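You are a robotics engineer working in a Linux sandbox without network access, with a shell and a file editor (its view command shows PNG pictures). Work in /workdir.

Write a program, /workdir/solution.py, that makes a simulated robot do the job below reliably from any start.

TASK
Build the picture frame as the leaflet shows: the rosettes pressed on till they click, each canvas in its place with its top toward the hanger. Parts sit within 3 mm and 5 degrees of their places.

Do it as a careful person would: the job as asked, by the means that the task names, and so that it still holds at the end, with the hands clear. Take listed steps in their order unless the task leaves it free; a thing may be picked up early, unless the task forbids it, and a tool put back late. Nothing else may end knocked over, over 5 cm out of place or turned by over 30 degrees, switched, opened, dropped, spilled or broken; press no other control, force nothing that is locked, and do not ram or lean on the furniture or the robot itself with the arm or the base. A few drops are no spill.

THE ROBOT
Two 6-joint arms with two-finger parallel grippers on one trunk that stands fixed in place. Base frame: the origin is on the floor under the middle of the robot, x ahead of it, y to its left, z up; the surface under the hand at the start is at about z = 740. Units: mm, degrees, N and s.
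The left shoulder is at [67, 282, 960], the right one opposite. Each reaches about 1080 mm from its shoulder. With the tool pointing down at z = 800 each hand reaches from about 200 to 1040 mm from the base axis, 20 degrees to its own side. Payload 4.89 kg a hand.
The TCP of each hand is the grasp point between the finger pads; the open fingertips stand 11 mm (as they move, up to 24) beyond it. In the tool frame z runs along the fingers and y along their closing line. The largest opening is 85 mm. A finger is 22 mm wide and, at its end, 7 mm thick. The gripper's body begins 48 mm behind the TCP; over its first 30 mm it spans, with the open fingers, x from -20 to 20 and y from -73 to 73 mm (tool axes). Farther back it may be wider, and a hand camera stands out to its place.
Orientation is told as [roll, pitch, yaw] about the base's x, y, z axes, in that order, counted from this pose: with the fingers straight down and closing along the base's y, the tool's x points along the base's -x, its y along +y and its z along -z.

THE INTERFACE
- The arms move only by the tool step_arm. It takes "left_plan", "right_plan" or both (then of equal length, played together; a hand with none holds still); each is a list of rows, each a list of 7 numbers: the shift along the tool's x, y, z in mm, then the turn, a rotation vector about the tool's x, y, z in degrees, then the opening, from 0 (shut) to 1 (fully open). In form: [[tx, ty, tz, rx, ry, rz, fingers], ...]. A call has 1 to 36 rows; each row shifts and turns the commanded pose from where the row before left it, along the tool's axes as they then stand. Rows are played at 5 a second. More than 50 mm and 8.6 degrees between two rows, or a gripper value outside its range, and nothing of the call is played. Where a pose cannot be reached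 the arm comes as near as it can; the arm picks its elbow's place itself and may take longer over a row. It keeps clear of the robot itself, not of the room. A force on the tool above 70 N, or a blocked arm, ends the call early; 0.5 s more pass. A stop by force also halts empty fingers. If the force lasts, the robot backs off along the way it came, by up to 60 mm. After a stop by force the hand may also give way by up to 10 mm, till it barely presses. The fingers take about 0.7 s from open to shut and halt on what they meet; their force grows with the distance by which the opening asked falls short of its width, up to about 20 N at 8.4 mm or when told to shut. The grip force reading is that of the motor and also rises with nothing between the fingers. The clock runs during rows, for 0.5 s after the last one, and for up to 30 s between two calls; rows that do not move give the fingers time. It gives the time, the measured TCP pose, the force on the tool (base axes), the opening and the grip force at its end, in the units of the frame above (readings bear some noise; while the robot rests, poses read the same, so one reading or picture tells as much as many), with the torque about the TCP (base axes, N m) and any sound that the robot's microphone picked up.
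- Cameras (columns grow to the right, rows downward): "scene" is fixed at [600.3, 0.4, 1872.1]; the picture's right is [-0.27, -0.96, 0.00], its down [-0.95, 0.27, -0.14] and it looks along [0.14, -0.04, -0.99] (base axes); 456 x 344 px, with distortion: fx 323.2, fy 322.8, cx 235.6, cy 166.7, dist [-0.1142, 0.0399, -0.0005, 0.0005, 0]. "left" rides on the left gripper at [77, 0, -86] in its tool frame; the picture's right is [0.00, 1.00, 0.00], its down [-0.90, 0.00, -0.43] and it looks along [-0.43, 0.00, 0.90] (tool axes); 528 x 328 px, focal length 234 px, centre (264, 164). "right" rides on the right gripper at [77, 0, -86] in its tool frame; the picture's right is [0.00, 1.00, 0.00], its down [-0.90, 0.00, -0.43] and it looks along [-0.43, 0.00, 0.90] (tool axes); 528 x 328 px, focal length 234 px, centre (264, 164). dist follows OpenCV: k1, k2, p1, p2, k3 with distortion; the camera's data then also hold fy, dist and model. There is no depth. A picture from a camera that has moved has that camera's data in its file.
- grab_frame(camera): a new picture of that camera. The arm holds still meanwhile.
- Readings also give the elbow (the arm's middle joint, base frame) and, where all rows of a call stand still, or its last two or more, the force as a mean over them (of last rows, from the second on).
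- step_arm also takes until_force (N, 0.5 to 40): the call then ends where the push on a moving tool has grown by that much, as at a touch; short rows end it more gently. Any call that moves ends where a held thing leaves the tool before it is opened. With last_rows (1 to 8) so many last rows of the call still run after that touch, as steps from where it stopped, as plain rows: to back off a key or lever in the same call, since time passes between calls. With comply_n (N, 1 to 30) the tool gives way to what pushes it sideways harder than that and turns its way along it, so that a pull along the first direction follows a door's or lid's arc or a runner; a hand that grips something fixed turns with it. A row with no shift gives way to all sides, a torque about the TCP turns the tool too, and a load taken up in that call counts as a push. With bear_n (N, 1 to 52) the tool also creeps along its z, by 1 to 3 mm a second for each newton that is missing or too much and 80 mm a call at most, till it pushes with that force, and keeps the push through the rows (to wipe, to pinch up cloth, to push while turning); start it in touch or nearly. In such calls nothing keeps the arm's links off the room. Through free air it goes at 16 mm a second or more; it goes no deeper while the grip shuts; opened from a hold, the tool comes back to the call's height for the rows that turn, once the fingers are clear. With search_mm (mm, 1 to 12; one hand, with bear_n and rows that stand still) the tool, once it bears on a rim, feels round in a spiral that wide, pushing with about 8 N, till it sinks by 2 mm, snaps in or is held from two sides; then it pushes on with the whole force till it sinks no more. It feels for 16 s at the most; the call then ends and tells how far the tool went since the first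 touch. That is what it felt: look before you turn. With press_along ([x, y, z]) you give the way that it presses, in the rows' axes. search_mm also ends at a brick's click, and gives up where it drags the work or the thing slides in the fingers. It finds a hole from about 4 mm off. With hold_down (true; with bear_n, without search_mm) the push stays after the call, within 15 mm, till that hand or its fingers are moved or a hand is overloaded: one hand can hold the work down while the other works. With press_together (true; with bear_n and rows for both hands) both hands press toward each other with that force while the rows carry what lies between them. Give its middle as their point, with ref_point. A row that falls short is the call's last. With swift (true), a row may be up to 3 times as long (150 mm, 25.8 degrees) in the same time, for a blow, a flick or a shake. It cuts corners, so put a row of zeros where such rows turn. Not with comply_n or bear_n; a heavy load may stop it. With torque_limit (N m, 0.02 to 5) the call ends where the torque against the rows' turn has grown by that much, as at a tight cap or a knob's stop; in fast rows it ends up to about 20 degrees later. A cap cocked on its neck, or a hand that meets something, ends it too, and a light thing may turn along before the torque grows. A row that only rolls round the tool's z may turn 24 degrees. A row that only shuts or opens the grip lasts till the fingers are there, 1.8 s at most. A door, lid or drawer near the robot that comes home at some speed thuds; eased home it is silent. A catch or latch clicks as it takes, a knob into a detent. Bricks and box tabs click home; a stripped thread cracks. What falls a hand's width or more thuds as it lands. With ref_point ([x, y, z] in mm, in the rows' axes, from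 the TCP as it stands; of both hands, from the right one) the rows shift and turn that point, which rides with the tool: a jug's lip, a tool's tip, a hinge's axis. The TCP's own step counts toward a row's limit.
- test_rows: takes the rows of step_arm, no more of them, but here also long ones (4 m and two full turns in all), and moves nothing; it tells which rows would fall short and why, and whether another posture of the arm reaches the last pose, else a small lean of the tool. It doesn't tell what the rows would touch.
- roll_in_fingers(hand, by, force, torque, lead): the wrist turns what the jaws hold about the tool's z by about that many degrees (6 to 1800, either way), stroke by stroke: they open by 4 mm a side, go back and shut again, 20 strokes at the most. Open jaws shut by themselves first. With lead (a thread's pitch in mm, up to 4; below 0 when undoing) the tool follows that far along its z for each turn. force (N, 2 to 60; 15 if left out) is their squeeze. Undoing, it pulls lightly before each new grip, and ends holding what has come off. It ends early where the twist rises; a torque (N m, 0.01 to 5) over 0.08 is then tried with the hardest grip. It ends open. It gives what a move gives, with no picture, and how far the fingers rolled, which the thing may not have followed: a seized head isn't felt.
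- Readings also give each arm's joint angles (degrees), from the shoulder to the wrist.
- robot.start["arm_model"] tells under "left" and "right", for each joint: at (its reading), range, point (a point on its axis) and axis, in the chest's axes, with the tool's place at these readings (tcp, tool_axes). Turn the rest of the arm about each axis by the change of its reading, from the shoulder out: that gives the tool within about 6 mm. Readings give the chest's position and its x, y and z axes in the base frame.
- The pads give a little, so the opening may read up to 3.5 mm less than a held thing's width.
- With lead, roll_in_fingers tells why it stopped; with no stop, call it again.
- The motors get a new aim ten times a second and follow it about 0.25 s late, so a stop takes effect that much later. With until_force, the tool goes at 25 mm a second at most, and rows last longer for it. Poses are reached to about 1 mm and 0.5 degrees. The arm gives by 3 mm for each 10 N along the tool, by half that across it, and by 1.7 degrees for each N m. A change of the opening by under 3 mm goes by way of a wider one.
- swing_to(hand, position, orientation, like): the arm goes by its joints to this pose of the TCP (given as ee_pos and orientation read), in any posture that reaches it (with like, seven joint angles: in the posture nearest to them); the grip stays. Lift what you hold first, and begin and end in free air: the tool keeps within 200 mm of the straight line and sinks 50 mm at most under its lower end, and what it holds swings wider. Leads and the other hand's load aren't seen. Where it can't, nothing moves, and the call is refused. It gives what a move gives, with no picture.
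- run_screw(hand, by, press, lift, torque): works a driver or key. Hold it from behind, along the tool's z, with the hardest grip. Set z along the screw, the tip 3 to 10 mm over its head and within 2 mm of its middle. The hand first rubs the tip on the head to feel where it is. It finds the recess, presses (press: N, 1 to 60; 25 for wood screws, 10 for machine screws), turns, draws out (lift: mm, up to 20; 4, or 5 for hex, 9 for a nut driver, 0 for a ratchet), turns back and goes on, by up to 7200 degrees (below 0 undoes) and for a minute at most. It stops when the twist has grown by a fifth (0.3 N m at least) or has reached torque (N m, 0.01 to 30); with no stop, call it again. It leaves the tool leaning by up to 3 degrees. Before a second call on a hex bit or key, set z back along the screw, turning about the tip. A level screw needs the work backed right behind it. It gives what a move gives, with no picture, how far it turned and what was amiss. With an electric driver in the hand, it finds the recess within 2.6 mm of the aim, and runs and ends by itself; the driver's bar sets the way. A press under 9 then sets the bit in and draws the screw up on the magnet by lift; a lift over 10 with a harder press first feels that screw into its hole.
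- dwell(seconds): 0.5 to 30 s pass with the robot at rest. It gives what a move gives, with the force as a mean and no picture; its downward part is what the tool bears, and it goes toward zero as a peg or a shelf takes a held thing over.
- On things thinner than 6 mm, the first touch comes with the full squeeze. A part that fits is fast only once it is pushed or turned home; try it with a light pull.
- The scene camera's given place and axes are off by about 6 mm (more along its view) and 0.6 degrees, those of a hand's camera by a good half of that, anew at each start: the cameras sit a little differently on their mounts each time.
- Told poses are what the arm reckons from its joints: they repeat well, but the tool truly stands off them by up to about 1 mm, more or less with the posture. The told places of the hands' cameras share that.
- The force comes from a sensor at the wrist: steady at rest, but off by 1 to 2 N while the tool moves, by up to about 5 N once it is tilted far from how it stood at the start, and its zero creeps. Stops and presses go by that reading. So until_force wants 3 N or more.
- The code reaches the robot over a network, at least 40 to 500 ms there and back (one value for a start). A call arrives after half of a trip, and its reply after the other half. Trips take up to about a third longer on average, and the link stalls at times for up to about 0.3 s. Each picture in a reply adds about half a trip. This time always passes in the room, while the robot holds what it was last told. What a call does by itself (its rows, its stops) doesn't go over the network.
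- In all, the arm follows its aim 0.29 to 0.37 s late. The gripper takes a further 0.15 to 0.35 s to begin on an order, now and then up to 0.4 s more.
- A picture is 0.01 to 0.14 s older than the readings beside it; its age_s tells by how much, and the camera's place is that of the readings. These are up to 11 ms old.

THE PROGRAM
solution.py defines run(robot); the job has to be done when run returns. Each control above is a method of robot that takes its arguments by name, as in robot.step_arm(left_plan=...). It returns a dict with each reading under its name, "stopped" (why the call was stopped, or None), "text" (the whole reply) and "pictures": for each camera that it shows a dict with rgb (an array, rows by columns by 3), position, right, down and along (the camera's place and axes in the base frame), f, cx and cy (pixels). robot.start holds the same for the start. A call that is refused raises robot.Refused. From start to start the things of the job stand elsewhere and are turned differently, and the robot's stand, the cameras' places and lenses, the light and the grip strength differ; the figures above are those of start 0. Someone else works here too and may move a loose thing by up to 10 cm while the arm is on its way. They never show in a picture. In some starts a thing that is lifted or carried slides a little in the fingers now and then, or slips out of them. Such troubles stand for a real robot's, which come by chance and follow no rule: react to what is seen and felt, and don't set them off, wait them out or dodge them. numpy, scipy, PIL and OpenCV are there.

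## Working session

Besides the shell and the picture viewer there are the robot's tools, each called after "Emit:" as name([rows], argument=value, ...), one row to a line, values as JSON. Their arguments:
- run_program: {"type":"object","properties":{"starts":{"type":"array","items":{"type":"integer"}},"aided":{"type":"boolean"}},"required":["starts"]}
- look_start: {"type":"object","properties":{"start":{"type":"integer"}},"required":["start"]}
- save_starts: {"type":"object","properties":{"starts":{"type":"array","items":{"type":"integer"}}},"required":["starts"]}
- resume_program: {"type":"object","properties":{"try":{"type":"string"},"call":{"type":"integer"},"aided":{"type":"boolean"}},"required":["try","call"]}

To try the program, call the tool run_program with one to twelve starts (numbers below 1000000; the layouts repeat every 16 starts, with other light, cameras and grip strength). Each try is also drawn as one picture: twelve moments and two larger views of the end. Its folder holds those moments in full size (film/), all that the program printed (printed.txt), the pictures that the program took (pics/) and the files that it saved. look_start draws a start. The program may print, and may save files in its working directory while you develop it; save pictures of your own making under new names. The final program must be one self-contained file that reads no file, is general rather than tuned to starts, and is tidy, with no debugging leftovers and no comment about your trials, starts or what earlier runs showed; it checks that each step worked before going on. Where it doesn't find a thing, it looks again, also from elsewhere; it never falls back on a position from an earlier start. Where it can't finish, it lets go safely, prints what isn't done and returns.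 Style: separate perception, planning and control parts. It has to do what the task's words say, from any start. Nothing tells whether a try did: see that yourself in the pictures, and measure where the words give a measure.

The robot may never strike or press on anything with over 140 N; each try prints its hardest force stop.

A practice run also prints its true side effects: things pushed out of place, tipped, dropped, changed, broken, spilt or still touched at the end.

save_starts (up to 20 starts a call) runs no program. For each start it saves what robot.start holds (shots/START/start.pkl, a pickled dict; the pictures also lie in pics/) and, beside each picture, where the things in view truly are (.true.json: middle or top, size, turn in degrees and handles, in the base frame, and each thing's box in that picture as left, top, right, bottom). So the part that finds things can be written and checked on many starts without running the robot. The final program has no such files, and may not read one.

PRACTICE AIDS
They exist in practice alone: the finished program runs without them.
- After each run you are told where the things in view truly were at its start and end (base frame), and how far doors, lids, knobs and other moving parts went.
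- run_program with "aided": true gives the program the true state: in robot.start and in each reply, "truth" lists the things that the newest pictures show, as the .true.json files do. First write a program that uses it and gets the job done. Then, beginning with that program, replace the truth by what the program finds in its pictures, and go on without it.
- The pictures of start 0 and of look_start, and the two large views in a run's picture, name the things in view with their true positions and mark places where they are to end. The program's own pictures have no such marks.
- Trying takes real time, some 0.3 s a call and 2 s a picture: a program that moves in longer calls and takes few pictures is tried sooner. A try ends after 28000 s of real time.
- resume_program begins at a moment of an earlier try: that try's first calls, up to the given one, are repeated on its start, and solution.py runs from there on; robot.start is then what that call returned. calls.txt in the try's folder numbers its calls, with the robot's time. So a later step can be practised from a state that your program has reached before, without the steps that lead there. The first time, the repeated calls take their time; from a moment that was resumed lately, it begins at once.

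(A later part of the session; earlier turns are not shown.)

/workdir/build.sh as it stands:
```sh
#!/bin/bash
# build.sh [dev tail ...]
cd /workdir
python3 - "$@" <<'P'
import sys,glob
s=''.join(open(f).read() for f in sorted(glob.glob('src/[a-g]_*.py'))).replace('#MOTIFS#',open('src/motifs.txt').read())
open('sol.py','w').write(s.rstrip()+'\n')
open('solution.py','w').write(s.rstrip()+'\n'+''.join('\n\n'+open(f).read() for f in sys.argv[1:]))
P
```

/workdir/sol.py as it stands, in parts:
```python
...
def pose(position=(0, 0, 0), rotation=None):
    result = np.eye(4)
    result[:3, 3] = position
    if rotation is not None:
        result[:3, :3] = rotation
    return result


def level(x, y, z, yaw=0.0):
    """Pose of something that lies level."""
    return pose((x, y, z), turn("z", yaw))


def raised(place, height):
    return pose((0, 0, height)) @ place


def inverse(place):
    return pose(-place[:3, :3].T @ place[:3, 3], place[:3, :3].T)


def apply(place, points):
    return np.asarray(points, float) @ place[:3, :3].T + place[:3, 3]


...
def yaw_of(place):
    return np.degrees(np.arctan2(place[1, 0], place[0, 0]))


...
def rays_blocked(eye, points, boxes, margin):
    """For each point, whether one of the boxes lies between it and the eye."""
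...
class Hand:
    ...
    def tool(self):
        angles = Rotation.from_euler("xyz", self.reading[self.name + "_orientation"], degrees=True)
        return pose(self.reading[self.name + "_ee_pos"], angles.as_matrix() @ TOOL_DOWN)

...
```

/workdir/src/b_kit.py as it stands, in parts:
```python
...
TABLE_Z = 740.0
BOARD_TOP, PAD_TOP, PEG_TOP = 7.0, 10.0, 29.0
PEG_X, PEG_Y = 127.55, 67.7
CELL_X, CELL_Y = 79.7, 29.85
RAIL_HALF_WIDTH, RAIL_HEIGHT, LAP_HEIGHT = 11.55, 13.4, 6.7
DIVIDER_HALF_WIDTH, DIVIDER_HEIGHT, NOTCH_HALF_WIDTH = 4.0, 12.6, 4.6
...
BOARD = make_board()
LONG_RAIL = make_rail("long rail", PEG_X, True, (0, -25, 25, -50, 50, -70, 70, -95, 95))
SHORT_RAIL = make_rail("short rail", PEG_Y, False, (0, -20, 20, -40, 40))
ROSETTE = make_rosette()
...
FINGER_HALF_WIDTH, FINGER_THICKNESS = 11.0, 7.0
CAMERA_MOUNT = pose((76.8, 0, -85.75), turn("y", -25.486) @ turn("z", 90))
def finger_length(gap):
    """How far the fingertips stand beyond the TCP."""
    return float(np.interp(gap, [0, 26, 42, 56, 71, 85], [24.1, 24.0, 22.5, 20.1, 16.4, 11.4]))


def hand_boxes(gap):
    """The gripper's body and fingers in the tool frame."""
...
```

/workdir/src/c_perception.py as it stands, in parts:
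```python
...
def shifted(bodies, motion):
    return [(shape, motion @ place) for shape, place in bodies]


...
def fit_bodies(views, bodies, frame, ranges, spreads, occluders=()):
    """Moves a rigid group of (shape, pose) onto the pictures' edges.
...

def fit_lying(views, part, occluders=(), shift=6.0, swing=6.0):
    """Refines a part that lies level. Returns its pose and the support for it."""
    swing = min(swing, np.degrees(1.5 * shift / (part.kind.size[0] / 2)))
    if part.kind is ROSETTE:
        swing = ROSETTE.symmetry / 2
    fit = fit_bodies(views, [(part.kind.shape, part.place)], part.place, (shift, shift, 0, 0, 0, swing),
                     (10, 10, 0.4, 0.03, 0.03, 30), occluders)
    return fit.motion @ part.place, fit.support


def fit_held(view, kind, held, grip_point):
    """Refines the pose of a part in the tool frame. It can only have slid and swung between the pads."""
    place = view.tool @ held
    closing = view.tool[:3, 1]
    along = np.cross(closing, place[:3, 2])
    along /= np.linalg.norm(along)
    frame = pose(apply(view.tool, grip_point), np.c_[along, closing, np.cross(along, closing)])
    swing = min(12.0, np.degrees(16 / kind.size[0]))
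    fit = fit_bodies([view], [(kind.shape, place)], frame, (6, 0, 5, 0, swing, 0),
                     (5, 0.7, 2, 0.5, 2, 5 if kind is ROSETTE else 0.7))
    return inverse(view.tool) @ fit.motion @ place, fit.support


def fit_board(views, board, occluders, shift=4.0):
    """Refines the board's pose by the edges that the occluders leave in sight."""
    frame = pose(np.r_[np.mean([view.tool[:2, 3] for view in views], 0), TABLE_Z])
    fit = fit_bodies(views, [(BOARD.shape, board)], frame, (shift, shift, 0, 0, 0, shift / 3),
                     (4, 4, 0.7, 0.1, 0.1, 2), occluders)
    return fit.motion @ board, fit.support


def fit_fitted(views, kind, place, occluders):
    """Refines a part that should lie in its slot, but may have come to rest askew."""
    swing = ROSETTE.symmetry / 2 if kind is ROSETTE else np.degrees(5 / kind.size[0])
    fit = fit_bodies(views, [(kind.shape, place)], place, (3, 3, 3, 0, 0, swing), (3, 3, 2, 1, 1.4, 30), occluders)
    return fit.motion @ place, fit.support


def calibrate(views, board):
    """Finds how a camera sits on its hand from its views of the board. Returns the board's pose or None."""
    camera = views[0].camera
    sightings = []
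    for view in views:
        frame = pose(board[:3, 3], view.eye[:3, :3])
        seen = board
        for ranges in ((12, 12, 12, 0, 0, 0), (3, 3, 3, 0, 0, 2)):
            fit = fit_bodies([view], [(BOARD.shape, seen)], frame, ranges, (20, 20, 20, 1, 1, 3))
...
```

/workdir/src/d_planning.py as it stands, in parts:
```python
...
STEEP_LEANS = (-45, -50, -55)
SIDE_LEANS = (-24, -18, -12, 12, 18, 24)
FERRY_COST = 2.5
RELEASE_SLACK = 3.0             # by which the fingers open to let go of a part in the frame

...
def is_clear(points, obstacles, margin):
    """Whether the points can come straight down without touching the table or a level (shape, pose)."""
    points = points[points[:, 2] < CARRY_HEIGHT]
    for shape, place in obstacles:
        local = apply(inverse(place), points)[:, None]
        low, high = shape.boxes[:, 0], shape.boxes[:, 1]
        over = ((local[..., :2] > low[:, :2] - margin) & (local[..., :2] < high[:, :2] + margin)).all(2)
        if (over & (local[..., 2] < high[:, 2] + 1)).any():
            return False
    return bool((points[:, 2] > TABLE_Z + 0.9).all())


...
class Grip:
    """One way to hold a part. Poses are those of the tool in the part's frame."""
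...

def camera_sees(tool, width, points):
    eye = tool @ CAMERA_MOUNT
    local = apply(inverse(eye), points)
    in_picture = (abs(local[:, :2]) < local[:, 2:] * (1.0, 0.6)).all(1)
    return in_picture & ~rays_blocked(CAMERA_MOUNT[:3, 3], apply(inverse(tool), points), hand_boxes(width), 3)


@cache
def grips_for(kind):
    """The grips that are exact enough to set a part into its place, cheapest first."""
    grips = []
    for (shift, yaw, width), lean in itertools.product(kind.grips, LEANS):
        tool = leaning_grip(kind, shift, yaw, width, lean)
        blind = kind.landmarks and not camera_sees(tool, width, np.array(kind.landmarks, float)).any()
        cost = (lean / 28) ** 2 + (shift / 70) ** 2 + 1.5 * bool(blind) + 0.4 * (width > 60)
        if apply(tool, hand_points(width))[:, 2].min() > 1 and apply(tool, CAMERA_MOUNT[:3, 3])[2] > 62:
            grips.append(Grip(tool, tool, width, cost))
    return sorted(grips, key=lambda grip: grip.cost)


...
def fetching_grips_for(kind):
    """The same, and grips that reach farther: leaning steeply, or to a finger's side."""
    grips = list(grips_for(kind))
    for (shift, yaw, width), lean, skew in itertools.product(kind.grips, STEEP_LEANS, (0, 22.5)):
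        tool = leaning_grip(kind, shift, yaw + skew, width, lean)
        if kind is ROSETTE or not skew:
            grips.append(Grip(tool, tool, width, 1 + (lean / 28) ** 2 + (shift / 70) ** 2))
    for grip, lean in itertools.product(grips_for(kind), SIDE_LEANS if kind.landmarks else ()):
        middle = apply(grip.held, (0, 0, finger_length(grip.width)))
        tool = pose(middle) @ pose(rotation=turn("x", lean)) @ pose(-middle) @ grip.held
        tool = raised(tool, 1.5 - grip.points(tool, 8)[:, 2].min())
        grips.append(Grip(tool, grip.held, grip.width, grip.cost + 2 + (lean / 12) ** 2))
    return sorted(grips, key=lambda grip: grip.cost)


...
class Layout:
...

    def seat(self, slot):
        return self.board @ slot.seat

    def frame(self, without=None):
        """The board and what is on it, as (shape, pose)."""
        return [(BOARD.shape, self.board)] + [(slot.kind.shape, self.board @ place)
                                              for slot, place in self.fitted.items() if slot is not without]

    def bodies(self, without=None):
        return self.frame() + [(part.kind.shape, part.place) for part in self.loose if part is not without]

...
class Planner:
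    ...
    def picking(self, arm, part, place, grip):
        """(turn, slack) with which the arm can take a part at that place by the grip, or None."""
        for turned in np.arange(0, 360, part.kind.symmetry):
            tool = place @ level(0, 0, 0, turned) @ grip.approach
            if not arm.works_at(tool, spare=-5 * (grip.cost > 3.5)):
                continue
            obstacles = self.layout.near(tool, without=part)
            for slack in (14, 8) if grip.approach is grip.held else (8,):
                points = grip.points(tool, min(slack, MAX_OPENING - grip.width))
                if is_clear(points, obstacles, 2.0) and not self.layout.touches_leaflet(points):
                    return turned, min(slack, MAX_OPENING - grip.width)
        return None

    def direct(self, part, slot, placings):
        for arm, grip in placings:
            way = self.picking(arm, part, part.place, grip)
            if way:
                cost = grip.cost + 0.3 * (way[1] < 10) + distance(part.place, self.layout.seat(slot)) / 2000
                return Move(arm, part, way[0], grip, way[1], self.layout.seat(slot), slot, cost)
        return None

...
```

Emit:
resume_program(try="008_start9", call=64)

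```text
start 9: the program ran to its end; ended at 244 s after 54 calls; force stops 0; side effects: gallery long is still touched; picture: runs/009_start9/film.png
truly, at the start (base frame, mm): backing board middle [853.0, 56.0, 754.0], turned -90.0 degrees; long frame rail middle [650.0, 17.0, 747.0], turned 78.0 degrees; short frame rail middle [753.0, -433.0, 747.0], turned 136.0 degrees; long frame rail middle [729.0, 43.0, 747.0], turned -88.0 degrees; short frame rail middle [939.0, -177.0, 747.0], turned 8.0 degrees; long divider middle [918.0, -115.0, 746.0], turned -177.0 degrees; short divider middle [837.0, -317.0, 746.0], turned 4.0 degrees; short divider middle [681.0, -297.0, 746.0], turned -1.0 degrees; small hill canvas middle [824.0, 299.0, 749.0], turned 41.0 degrees; small palm canvas middle [678.0, 239.0, 749.0], turned -100.0 degrees; small sunflower canvas middle [698.0, 377.0, 749.0], turned -55.0 degrees; small harbour canvas middle [973.0, 246.0, 749.0], turned -160.0 degrees; small cat canvas middle [993.0, 397.0, 749.0], turned -141.0 degrees; small poppy canvas middle [759.0, 494.0, 749.0], turned -123.0 degrees; corner rosette middle [819.0, -200.0, 747.0], turned -41.0 degrees; corner rosette middle [930.0, -315.0, 747.0], turned 167.0 degrees
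truly, at the end (base frame, mm): backing board middle [852.0, 58.0, 754.0], turned -90.0 degrees; long frame rail middle [650.0, 17.0, 747.0], turned 78.0 degrees; short frame rail middle [753.0, -433.0, 747.0], turned 136.0 degrees; long frame rail middle [774.0, 58.0, 755.0], turned 90.0 degrees; short frame rail middle [939.0, -177.0, 747.0], turned 8.0 degrees; long divider middle [918.0, -115.0, 746.0], turned -177.0 degrees; short divider middle [837.0, -317.0, 746.0], turned 4.0 degrees; short divider middle [681.0, -297.0, 746.0], turned -1.0 degrees; small hill canvas middle [824.0, 299.0, 749.0], turned 41.0 degrees; small palm canvas middle [678.0, 239.0, 749.0], turned -100.0 degrees; small sunflower canvas middle [698.0, 377.0, 749.0], turned -55.0 degrees; small harbour canvas middle [973.0, 246.0, 749.0], turned -160.0 degrees; small cat canvas middle [993.0, 397.0, 749.0], turned -141.0 degrees; small poppy canvas middle [759.0, 494.0, 749.0], turned -123.0 degrees; corner rosette middle [819.0, -200.0, 747.0], turned -41.0 degrees; corner rosette middle [930.0, -315.0, 747.0], turned 167.0 degrees
[-0.1  0.3 -0.1] yaw-0.0 -> [ 0.   0.4 -9.5] F[ 0.4  0.2 -1.2]   5.6s
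[ 0.7 -0.1 -0.4] yaw-0.1 -> [ 0.5 -0.3 -9.8] F[ 0.2  0.6 -1.2]   5.5s
[ 1.1 -0.4  0. ] yaw0.2 -> [ 0.9 -0.5 -9.5] F[ 0.3  0.2 -1.4]   5.7s
[ 1.9  0.  -0.1] yaw-0.2 -> [ 2.3 -0.5 -4.7] F[ 0.1  0.7 -0.1] STOP  4.6s
[ 2.5  0.3 -0.1] yaw-0.2 -> [ 2.3 -0.1 -4.8] F[-0.3  0.3 -0.3] STOP  5.7s
[-0.9 -0.4 -1. ] yaw0.3 -> [-0.5 -0.7 -5.1] F[ 0.3  1.  -0.2] STOP  5.1s
[-1.   0.9 -0.1] yaw0.2 -> [-1.3 -0.1 -4.4] F[-0.1 -0.1  0.2] STOP  4.9s
[-1.5  0.2  0.4] yaw-0.2 -> [-1.6  0.  -4.4] F[ 0.3  0.5 -0.7] STOP  4.2s
[-2.7 -0.3 -0.2] yaw0.4 -> [-2.4 -0.6 -4.4] F[0.2 0.4 0.5] STOP  4.9s
[0.2 1.1 0.5] yaw-0.4 -> [ 0.5  0.6 -5.7] F[ 1.  -0.3  0. ] STOP  5.4s
[ 0.1  1.3 -0.4] yaw0.2 -> [ 0.   0.9 -9.7] F[ 0.6  0.1 -1.6]   6.1s
[ 0.2  2.5 -0.6] yaw-0.1 -> [ 0.4  2.4 -4.3] F[0.4 0.4 0.4] STOP  4.6s
[-0.3  2.3  0.2] yaw0.3 -> [-0.2  1.6 -6.4] F[ 1.   0.1 -1.5] STOP  5.6s
[0. 0. 1.] yaw-0.2 -> [ 0.2  0.3 -5.4] F[ 0.5  1.2 -0.6] STOP  5.8s
[-0.3 -1.4  0.5] yaw0.1 -> [-0.5 -1.4 -4.4] F[ 0.4  0.2 -0.9] STOP  5.4s
[ 0.4 -1.7 -0.1] yaw-0.4 -> [ 0.9 -2.1 -4.4] F[ 0.7  0.3 -1. ] STOP  5.6s
[ 0.2 -2.7  0.1] yaw0.1 -> [ 0.3 -2.9 -4.4] F[ 0.1  0.5 -0.1] STOP  5.8s
search [ -0.4   1.9 -25.6] F[0.3 0.2 0.2] 11.0s _along': [0.263873049965373, 0.011783998786942779, 0.9644854332101453]} t 243.6 [774.2, 80.7, 777.4] [-0.2, -15.3, 89.8] F [0.3, 0.2, 0.2] gap 23.2 left joints allow a turn about the tool's z of: [280.0, -60.0] | the left tool went since the first touch: [-3.2, 0.0, -21.0] | stopped in row 5 (left hand): it sank and bears again, or is held from two sides; the commanded pose is now the measured one
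look 1.3s
calls 54 views 1 real 277s
```

Emit:
resume_program(try="008_start9", call=171)

```text
start 9: the program ran to its end; ended at 409 s after 54 calls; force stops 0; side effects: gallery rosette is still touched; picture: runs/010_start9/film.png
truly, at the start (base frame, mm): backing board middle [853.0, 56.0, 754.0], turned -90.0 degrees; long frame rail middle [650.0, 17.0, 747.0], turned 78.0 degrees; short frame rail middle [753.0, -433.0, 747.0], turned 136.0 degrees; long frame rail middle [729.0, 43.0, 747.0], turned -88.0 degrees; short frame rail middle [939.0, -177.0, 747.0], turned 8.0 degrees; long divider middle [918.0, -115.0, 746.0], turned -177.0 degrees; short divider middle [837.0, -317.0, 746.0], turned 4.0 degrees; short divider middle [681.0, -297.0, 746.0], turned -1.0 degrees; small hill canvas middle [824.0, 299.0, 749.0], turned 41.0 degrees; small palm canvas middle [678.0, 239.0, 749.0], turned -100.0 degrees; small sunflower canvas middle [698.0, 377.0, 749.0], turned -55.0 degrees; small harbour canvas middle [973.0, 246.0, 749.0], turned -160.0 degrees; small cat canvas middle [993.0, 397.0, 749.0], turned -141.0 degrees; small poppy canvas middle [759.0, 494.0, 749.0], turned -123.0 degrees; corner rosette middle [819.0, -200.0, 747.0], turned -41.0 degrees; corner rosette middle [930.0, -315.0, 747.0], turned 167.0 degrees
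truly, at the end (base frame, mm): backing board middle [853.0, 56.0, 754.0], turned -90.0 degrees; long frame rail middle [892.0, 97.0, 763.0], turned -95.0 degrees; short frame rail middle [841.0, -72.0, 755.0], turned 0.0 degrees; long frame rail middle [774.0, 56.0, 755.0], turned 90.0 degrees; short frame rail middle [835.0, 171.0, 772.0], turned -2.0 degrees; long divider middle [918.0, -115.0, 746.0], turned -177.0 degrees; short divider middle [837.0, -317.0, 746.0], turned 4.0 degrees; short divider middle [681.0, -297.0, 746.0], turned -1.0 degrees; small hill canvas middle [824.0, 299.0, 749.0], turned 41.0 degrees; small palm canvas middle [678.0, 239.0, 749.0], turned -100.0 degrees; small sunflower canvas middle [698.0, 377.0, 749.0], turned -55.0 degrees; small harbour canvas middle [973.0, 246.0, 749.0], turned -160.0 degrees; small cat canvas middle [993.0, 397.0, 749.0], turned -141.0 degrees; small poppy canvas middle [759.0, 494.0, 749.0], turned -123.0 degrees; corner rosette middle [773.0, -71.0, 769.0], turned -135.0 degrees; corner rosette middle [930.0, -315.0, 747.0], turned 167.0 degrees
[ 0.2 -0.1  0.2] yaw0.1 -> [-0.1 -0.5 -7.5] F[-0.3  1.3 -0.1]   5.3s
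[ 0.6 -0.6  0. ] yaw-0.1 -> [ 0.3 -0.3 -7.1] F[-1.6  1.5  0.3]   5.9s
[ 1.3 -0.3  0.1] yaw-0.1 -> [ 1.1 -0.3 -6.5] F[-0.6  1.1  0.4] STOP  5.9s
[2.  0.1 0.1] yaw-0.0 -> [ 1.9 -0.3 -5.2] F[-0.3  1.5  0.4] STOP  5.6s
[2.6 0.1 0.2] yaw-0.1 -> [ 2.7 -0.1 -5.2] F[-0.3  1.1  0.7] STOP  6.0s
[-0.3 -0.2 -0.7] yaw-0.1 -> [-0.4 -0.3 -7.1] F[-0.9  0.9  0.3]   4.9s
[-1.2  0.2  0.1] yaw0.3 -> [-1.  -0.3 -6.2] F[1.5 2.3 1.4]   5.1s
[-2.5  0.3 -0.4] yaw-0.2 -> [-2.2  0.2 -5.3] F[-1.1  1.3  0.8] STOP  5.1s
[-2.3  0.   0.1] yaw-0.0 -> [-2.2  0.2 -5.2] F[-0.2  1.4  0.8] STOP  5.3s
[-0.2  0.6 -0.1] yaw-0.0 -> [ 0.   0.3 -7. ] F[-0.8 -0.2  1. ]   5.9s
[ 0.5  1.1 -0.6] yaw-0.0 -> [ 0.5  1.1 -5.4] F[-0.6  0.7  0.7] STOP  5.0s
[0.1 1.4 0.7] yaw0.2 -> [ 0.2  1.3 -5.1] F[-0.3  0.5  0.7] STOP  5.8s
[-0.2  2.  -0.1] yaw-0.1 -> [-0.3  1.8 -5.2] F[-0.8  0.8  0.7] STOP  4.9s
[ 0.1 -0.8  0.8] yaw-0.0 -> [-0.1 -0.8 -7. ] F[-0.9  1.4  0.6]   5.4s
[-0.3 -1.9  0.8] yaw0.0 -> [-0.1 -0.9 -6. ] F[-0.9  1.7  0.3] STOP  5.8s
[-0.3 -2.2 -0.1] yaw0.2 -> [ 0.1 -2.2 -5.2] F[-0.2  1.   0.5] STOP  6.0s
[-0.1 -2.2  0.1] yaw-0.2 -> [ 0.6 -2.5 -5.2] F[-0.4  1.5  0.8] STOP  5.2s
search [ -1.1  -0.1 -11.9] F[0.  0.2 0.6] 11.2s 670250096, 0.0017442651590150009, 0.9993893048602067]} t 408.6 [772.9, -69.9, 787.7] [0.0, -1.7, -90.3] F [0.0, 0.2, 0.6] gap 22.3 right joints allow a turn about the tool's z of: [60.0, -280.0] | the right tool went since the first touch: [-3.6, -1.9, -6.5] | heard: snap | stopped in row 5 (right hand): it sank and bears again, or is held from two sides; the commanded pose is now the measured one
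look 1.2s
calls 54 views 1 real 369s
```

```bash
cd /workdir
cut -c1-150 runs/006_start1/printed.txt | head -60; echo; cut -c1-170 runs/007_start2/printed.txt | head -50
```

```text
zero [800.7, -559.9, 800.2] [0.0, 0.1, 0.0] -0.8 0.0 None
zero [800.7, -559.9, 800.2] [0.0, 0.1, 0.0] -1.0 0.0 None
zero [800.7, -559.9, 800.2] [0.0, 0.1, 0.0] -0.7 0.0 None
x+.3 [800.7, -559.9, 800.2] [0.0, 0.1, 0.0] -0.5 0.0 None
x+.3 [800.7, -559.9, 800.2] [0.0, 0.1, 0.0] -0.5 0.0 None
x+.3 [800.7, -559.9, 800.2] [0.0, 0.1, 0.0] -0.4 0.0 None
x+.3 [801.5, -558.9, 800.2] [0.0, 0.1, 0.0] -0.2 0.0 None
x+.3 [802.3, -559.8, 800.1] [0.0, 0.1, 0.0] -0.5 0.0 None
x+.3 [802.2, -559.8, 800.1] [0.0, 0.1, 0.0] -0.1 0.0 None
rz [802.2, -559.7, 800.1] [0.0, 0.1, 0.0] -0.3 0.0 None
rz [802.2, -559.8, 800.2] [0.0, 0.1, 0.0] -0.2 0.0 None
rz [802.2, -559.8, 800.2] [0.0, 0.1, 0.0] -0.2 0.0 None
rz [802.2, -559.8, 800.2] [0.0, 0.1, 0.0] -0.5 0.0 None
dn5 [802.1, -559.8, 795.1] [0.0, 0.1, 0.0] -0.5 0.0 None
up5 [802.2, -559.9, 799.8] [0.0, 0.1, 0.0] -0.1 0.0 None
dn5 [802.1, -559.9, 794.8] [0.0, 0.1, 0.0] 0.2 0.0 None
up5 [802.2, -559.8, 799.7] [0.0, 0.1, 0.0] -0.9 0.0 None
dn5 [802.2, -559.8, 794.6] [0.1, 0.1, 0.0] -0.2 0.0 None
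up5 [802.1, -559.7, 800.0] [0.0, 0.1, 0.0] -0.4 0.0 None
dnup [802.0, -559.6, 800.0] [0.0, 0.1, 0.0] -0.7 0.0 None
dnup [801.9, -559.6, 800.1] [0.0, 0.1, 0.0] -0.1 0.0 None
dnup [801.8, -559.5, 800.2] [0.0, 0.1, 0.0] 0.4 0.0 None
dwell [801.8, -559.5, 800.2] [0.0, 0.1, 0.0]
g [801.8, -559.5, 800.2] [0.0, 0.1, 0.0] -0.1 0.0 None
near [802.4, -559.8, 772.4] [0.0, 0.0, -0.5] -0.3 0.0 None
touch [802.1, -559.5, 764.2] [0.0, 0.1, -0.5] 0.8 0.0 stopped in row 16 (right hand): the force on the tool changed by as mu
oint angles: [-20.9, 49.8, 0.0, 75.8, 125.5, 90.0, -20.4]
right_elbow: [365.9, -528.9, 1234.0]
right joints allow a turn about the tool's z of: [190.0, -150.0]
chest position: [0.2, 0.1, 960.0]
chest axes: [[1.0, 0.0, 0.0], [0.0, 1.0, 0.0], [0.0, 0.0, 1.0]]
stopped in row 16 (right hand): the force on the tool changed by as much as was asked; the commanded pose now lies on the row's line, as far along as 
rest [802.1, -559.5, 764.2] [0.0, 0.1, -0.5] 0.2 0.0 None
up [802.0, -559.6, 779.2] [0.0, 0.1, -0.5] -0.6 0.0 None
g [802.1, -559.6, 779.3] [0.0, 0.1, -0.5] -0.3 25.9 None
near [802.5, -559.7, 770.9] [0.0, 0.0, -0.5] -0.6 25.9 None
touch [802.3, -559.6, 764.1] [0.0, 0.1, -0.5] 0.5 25.9 stopped in row 14 (right hand): the force on the tool changed by as mu
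rest [802.3, -559.7, 764.1] [0.0, 0.1, -0.5] -0.7 25.9 None
up [801.9, -559.4, 778.3] [0.0, 0.1, -0.5] -0.8 25.9 None
g [802.0, -559.4, 778.6] [0.0, 0.1, -0.5] -0.5 56.0 None
near [802.3, -559.6, 767.5] [0.0, 0.1, -0.5] -0.6 56.0 None
touch [802.0, -559.6, 760.1] [0.0, 0.1, -0.5] 0.3 56.0 stopped in row 15 (right hand): the force on the tool changed by as mu
rest [802.1, -559.6, 760.1] [0.0, 0.1, -0.5] -0.2 56.0 None
up [802.0, -559.7, 774.7] [0.0, 0.1, -0.5] -0.7 56.0 None
g [802.1, -559.7, 774.7] [0.0, 0.1, -0.5] -0.8 84.7 None
near [802.3, -559.6, 759.9] [0.1, 0.1, -0.5] 0.0 84.7 None
touch [802.7, -559.7, 751.5] [0.0, 0.1, -0.5] 0.3 85.0 stopped in row 17 (right hand): the force on the tool changed by as mu
rest [802.7, -559.7, 751.5] [0.0, 0.1, -0.5] 0.0 84.7 None
up [802.4, -559.7, 765.9] [0.0, 0.1, -0.5] -0.9 84.7 None

yaw creep [-0.1, -0.2, -0.3, 0.1, 0.0, -0.1, -0.2, -0.3, 0.2, 0.0]
yaw same [0.0, 0.0, 0.1, 0.0]
yaw zig [0.2, 0.1, 0.0, -0.1, -0.1, 0.3, 0.2, 0.1, 0.1, -0.0]
yaw zag [-0.1, -0.1, -0.0, 0.1, -0.1, -0.1, -0.0, -0.1, -0.1, -0.1]
y creep [0.05, -0.2, -0.45, -0.7, -0.95, -0.3, -0.55, -0.8, -0.75, -1.0]
y same [0.0, -0.1, -0.2, -0.3]
y zig [-0.45, -0.2, -0.55, -0.8, -0.85, -0.7, -0.35, -0.1, -0.25, 0.6]
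y zag [0.25, -0.2, 0.35, 0.1, -0.05, 0.4, 0.15, -0.1, 0.45, 0.0]
x creep [-0.35, -0.7, -0.85, 0.2, -0.05, -0.3, -0.55, -0.8, -1.05, -0.5]
x same [-0.4, -1.0, -0.9, -0.4]
x zig [-1.15, -0.5, -0.55, -0.1, -0.45, 0.0, -0.35, -0.4, -0.55, -0.2]
x zag [0.05, -0.2, -0.15, -0.3, 0.45, 0.2, -0.05, -0.3, 0.15, -0.1]
roll creep [-0.2, -0.3, -0.0, -0.1, -0.2, -0.3, -0.4, 0.2, 0.1, 0.0]
roll same [0.1, 0.1, 0.0, 0.0]
roll zig [0.0, 0.1, 0.0, 0.1, -0.0, -0.1, -0.0, -0.1, -0.1, 0.2]
roll zag [-0.1, -0.2, -0.2, -0.2, -0.2, -0.2, -0.2, -0.0, -0.0, -0.1]
[[849.5, 849.5, 849.6, 849.6, 849.7, 849.5, 849.5, 849.6, 849.6, 849.4, 849.4, 849.5], [-149.8, -149.7, -149.6, -149.4, -149.7, -149.5, -149.5, -149.8, -149.5, -149.6, -1
```

```bash
cd /workdir && python3 - <<'P'
s=open('src/b_kit.py').read()
s=s.replace("BOARD_TOP, PAD_TOP, PEG_TOP = 7.0, 10.0, 29.0","BOARD_TOP, PAD_TOP, PEG_TOP = 7.7, 10.7, 29.3")
s=s.replace("RAIL_HALF_WIDTH, RAIL_HEIGHT, LAP_HEIGHT = 11.55, 13.4, 6.7","RAIL_HALF_WIDTH, RAIL_HEIGHT, LAP_HEIGHT = 11.55, 13.8, 7.0")
s=s.replace("(0, -25, 25, -50, 50, -70, 70, -95, 95)","(0, -25, 25, -40, 40, -50, 50, -60, 60, -75, 75, -95, 95)")
open('src/b_kit.py','w').write(s)

s=open('src/c_perception.py').read()
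a=s.index("def fit_lying("); b=s.index("def calibrate(")
s=s[:a]+'''def fit_lying(views, part, occluders=(), shift=6.0, swing=6.0):
    """Refines a part that lies on the table. Returns its pose and the support for it."""
    swing = min(swing, np.degrees(1.5 * shift / (part.kind.size[0] / 2)))
    if part.kind is ROSETTE:
        swing = ROSETTE.symmetry / 2
    fit = fit_bodies(views, [(part.kind.shape, part.place)], part.place, (shift, shift, 0, 0, 0, swing),
                     (10, 10, 0.02, 0.02, 0.02, 30), occluders)
    place = fit.motion @ part.place
    return level(*place[:2, 3], TABLE_Z, yaw_of(place)), fit.support


def shows_length(kind, held, width):
    """Whether the hand's camera sees a landmark of a held part well enough to place it lengthwise."""
    if not kind.landmarks:
        return True
    points = apply(held, kind.landmarks)
    local, nudged = (apply(inverse(CAMERA_MOUNT), p) for p in (points, points + held[:3, 0]))
    rays, nudged_rays = local[:, :2] / local[:, 2:], nudged[:, :2] / nudged[:, 2:]
    return bool(((abs(rays) < (1.0, 0.62)).all(1) & (np.linalg.norm(nudged_rays - rays, axis=1) > 1 / 215)
                 & ~rays_blocked(CAMERA_MOUNT[:3, 3], points, hand_boxes(width), 1)).any())


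def fit_held(view, kind, held, grip_point, doubt=1.0):
    """Refines the pose of a part in the tool frame. It can only have slid and swung between the pads."""
    place = view.tool @ held
    closing = view.tool[:3, 1]
    along = np.cross(closing, place[:3, 2])
    along /= np.linalg.norm(along)
    frame = pose(apply(view.tool, grip_point), np.c_[along, closing, np.cross(along, closing)])
    slide = doubt * shows_length(kind, held, view.gap)
    if kind is ROSETTE and doubt <= 1:
        ranges, spreads = (2, 0, 0, 0, 0, 0), (1.5, 0.5, 0.1, 0.3, 0.3, 5)
    else:
        ranges = (2.5 * slide, 0, 2.5 * doubt, 0, min(6.0, np.degrees(8 / kind.size[0])) * doubt, 0)
        spreads = (2 * slide + 0.02, 0.7, 1.5 * doubt, 0.5, 1.5 * doubt, 5 if kind is ROSETTE else 0.7)
    fit = fit_bodies([view], [(kind.shape, place)], frame, ranges, spreads)
    return inverse(view.tool) @ fit.motion @ place, fit.support


def fit_frame(views, bodies, occluders=(), shift=4.0):
    """Refines the pose of the board, the first of the bodies, together with those that are on it."""
    board = bodies[0][1]
    frame = pose(np.r_[np.mean([view.tool[:2, 3] for view in views], 0), TABLE_Z])
    flat = level(*board[:2, 3], TABLE_Z, yaw_of(board))
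    fit = fit_bodies(views, shifted(bodies, flat @ inverse(board)), frame, (shift, shift, 0, 0, 0, shift / 3),
                     (4, 4, 0.3, 0.08, 0.08, 2), occluders)
    return fit.motion @ flat, fit.support


def fit_fitted(views, kind, place, occluders):
    """Refines a part that should lie in its slot, but may have come to rest askew."""
    if kind is ROSETTE:
        ranges, spreads = (3, 3, 0, 0, 0, ROSETTE.symmetry / 2), (3, 3, 0.1, 0.3, 0.3, 30)
    else:
        ranges, spreads = (2, 2, 0, 0, 0, np.degrees(3 / kind.size[0])), (2, 2, 0.3, 0.3, 0.3, 2)
    fit = fit_bodies(views, [(kind.shape, place)], place, ranges, spreads, occluders)
    return fit.motion @ place, fit.support


'''+s[b:]
open('src/c_perception.py','w').write(s)

s=open('src/d_planning.py').read()
a=s.index("def camera_sees("); b=s.index("@cache\ndef grips_for")
s=s[:a]+s[b:]
s=s.replace('''        blind = kind.landmarks and not camera_sees(tool, width, np.array(kind.landmarks, float)).any()
        cost = (lean / 28) ** 2 + (shift / 70) ** 2 + 1.5 * bool(blind) + 0.4 * (width > 60)
''','''        sighted = all(shows_length(kind, inverse(tool) @ pose((slide, 0, 0)), width) for slide in (-3, 3))
        cost = (lean / 28) ** 2 + (shift / 70) ** 2 + 3 * (not sighted) + 0.4 * (width > 60)
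''')
s=s.replace('''        tool = raised(tool, 1.5 - grip.points(tool, 8)[:, 2].min())
        grips.append(Grip(tool, grip.held, grip.width, grip.cost + 2 + (lean / 12) ** 2))
''','''        tool = raised(tool, 1.0 - grip.points(tool, NARROW_SLACK)[:, 2].min())
        tips = apply(tool, [(x, y, finger_length(grip.width)) for y in (-grip.width / 2, grip.width / 2)
                            for x in (-FINGER_HALF_WIDTH, FINGER_HALF_WIDTH)])
        if tips[:, 2].reshape(2, 2).min(1).max() < kind.size[2] - 2.8:
            grips.append(Grip(tool, grip.held, grip.width, grip.cost + 2 + (lean / 12) ** 2))
''')
s=s.replace("SIDE_LEANS = (-24, -18, -12, 12, 18, 24)","SIDE_LEANS = (-24, -20, -16, -10, 10, 16, 20, 24)")
s=s.replace("RELEASE_SLACK = 3.0 ","WIDE_SLACK, NARROW_SLACK = 14.0, 7.0    # by which the fingers open wider than a part that they take\nRELEASE_SLACK = 3.0 ")
s=s.replace("for slack in (14, 8) if grip.approach is grip.held else (8,):","for slack in (WIDE_SLACK, NARROW_SLACK) if grip.approach is grip.held else (NARROW_SLACK,):")
s=s.replace("0.3 * (way[1] < 10)","0.3 * (way[1] < WIDE_SLACK)")
s=s.replace('''    def seat(self, slot):
        return self.board @ slot.seat
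''','''    def seat(self, slot):
        """Where the slot's part belongs. A canvas goes midway between the walls of its cell as they stand."""
        shift = np.zeros(3)
        for wall, place in self.fitted.items():
            along, off, _ = apply(inverse(wall.seat), slot.seat[:3, 3])
            if slot.kind.motif and wall.kind.landmarks and abs(off) < 50:
                across = wall.seat[:3, 1]
                shift += across * (across @ (apply(place, (along, 0, 0)) - apply(wall.seat, (along, 0, 0)))) / 2
        return self.board @ pose(shift) @ slot.seat
''')
s=s.replace("return bool((points[:, 2] > TABLE_Z + 0.9).all())","return bool((points[:, 2] > TABLE_Z + 0.5).all())")
open('src/d_planning.py','w').write(s)
P
./build.sh && time python3 tmp/t2.py $(seq 0 15) | sed -E 's/ (har|cat|hil|pop|sun|pal|R|SD|SR):[lr]x-?[0-9]+\/l-?(0|7|15|22)(\/w70)?//g; s/\(ros[^)]*\)//g'
```

```text
0 5s LR:lx-41/l7 LR:rx88/l37!   *LD:lx-60/l-22/r21! LD:rx-1/l7 *pop:lx0/l0 *sun:lx3/l-15 *pal:lx-0/l-15/w70
1 5s LR:lx-41/l7 LR:lx-48/l-15 *R:rx8/l-45   LD:rx88/l37
2 4s LR:lx-41/l7 LR:lx-41/l7!   *LD:lx1/l-7/r16! LD:lx0/l0
3 4s LR:lx-41/l7 LR:lx-48/l-15   *LD:lx-62/l-15/r16! LD:lx0/l0
4 5s LR:lx-41/l7 LR:rx-41/l7 *SR:rx0/l0/r-16!   *LD:lx-87/l45 LD:rx0/l0 *sun:lx-0/l7/w70
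5 4s LR:lx-41/l7 LR:rx49/l-7   LD:rx13/l37 *SD:rx-20/l-7/r10! *SD:rx0/l0/r-10!
6 3s LR:lx-41/l7 LR:lx-49/l-7   LD:lx-57/l45 *pal:lx-0/l-15/w70
7 3s LR:lx-41/l7 LR:rx48/l-15 FAIL [('left rail', 94)][(array([1044., -230.]), 94)]   *LD:rx-60/l-22/r-16! LD:rx0/l0 sun:lx0/l-30/w70
8 4s LR:lx-41/l7 LR:rx50/l0   *LD:rx-62/l-14/r-20! LD:rx0/l0
9 3s LR:lx-41/l7 LR:lx-50/l0   LD:rx-1/l-7
10 4s LR:lx-41/l7 LR:lx-48/l-15   *LD:lx-62/l-14/r20! LD:lx0/l0
11 4s LR:lx-41/l7 LR:lx-50/l0!   *LD:lx-65/l0/r-10! LD:lx0/l0 har:lx-9/l37
12 4s LR:lx-41/l7 LR:lx-49/l-7   *LD:lx-62/l-15/r10! LD:lx0/l0
13 4s LR:lx-41/l7 LR:rx58/l-15   *LD:rx-60/l-22/r-16! LD:rx0/l0 *pop:lx-3/l15
14 4s LR:lx-41/l7 LR:lx-50/l0   *LD:lx0/l0/r-10! LD:lx0/l0 *SD:lx-23/l-22/r21!
15 2s LR:lx-41/l7 LR:rx-48/l-15   LD:rx-59/l-30 har:lx-0/l30/w70 *hil:lx0/l-22/w70
real	1m1.983s
user	1m1.514s
sys	0m0.431s
```

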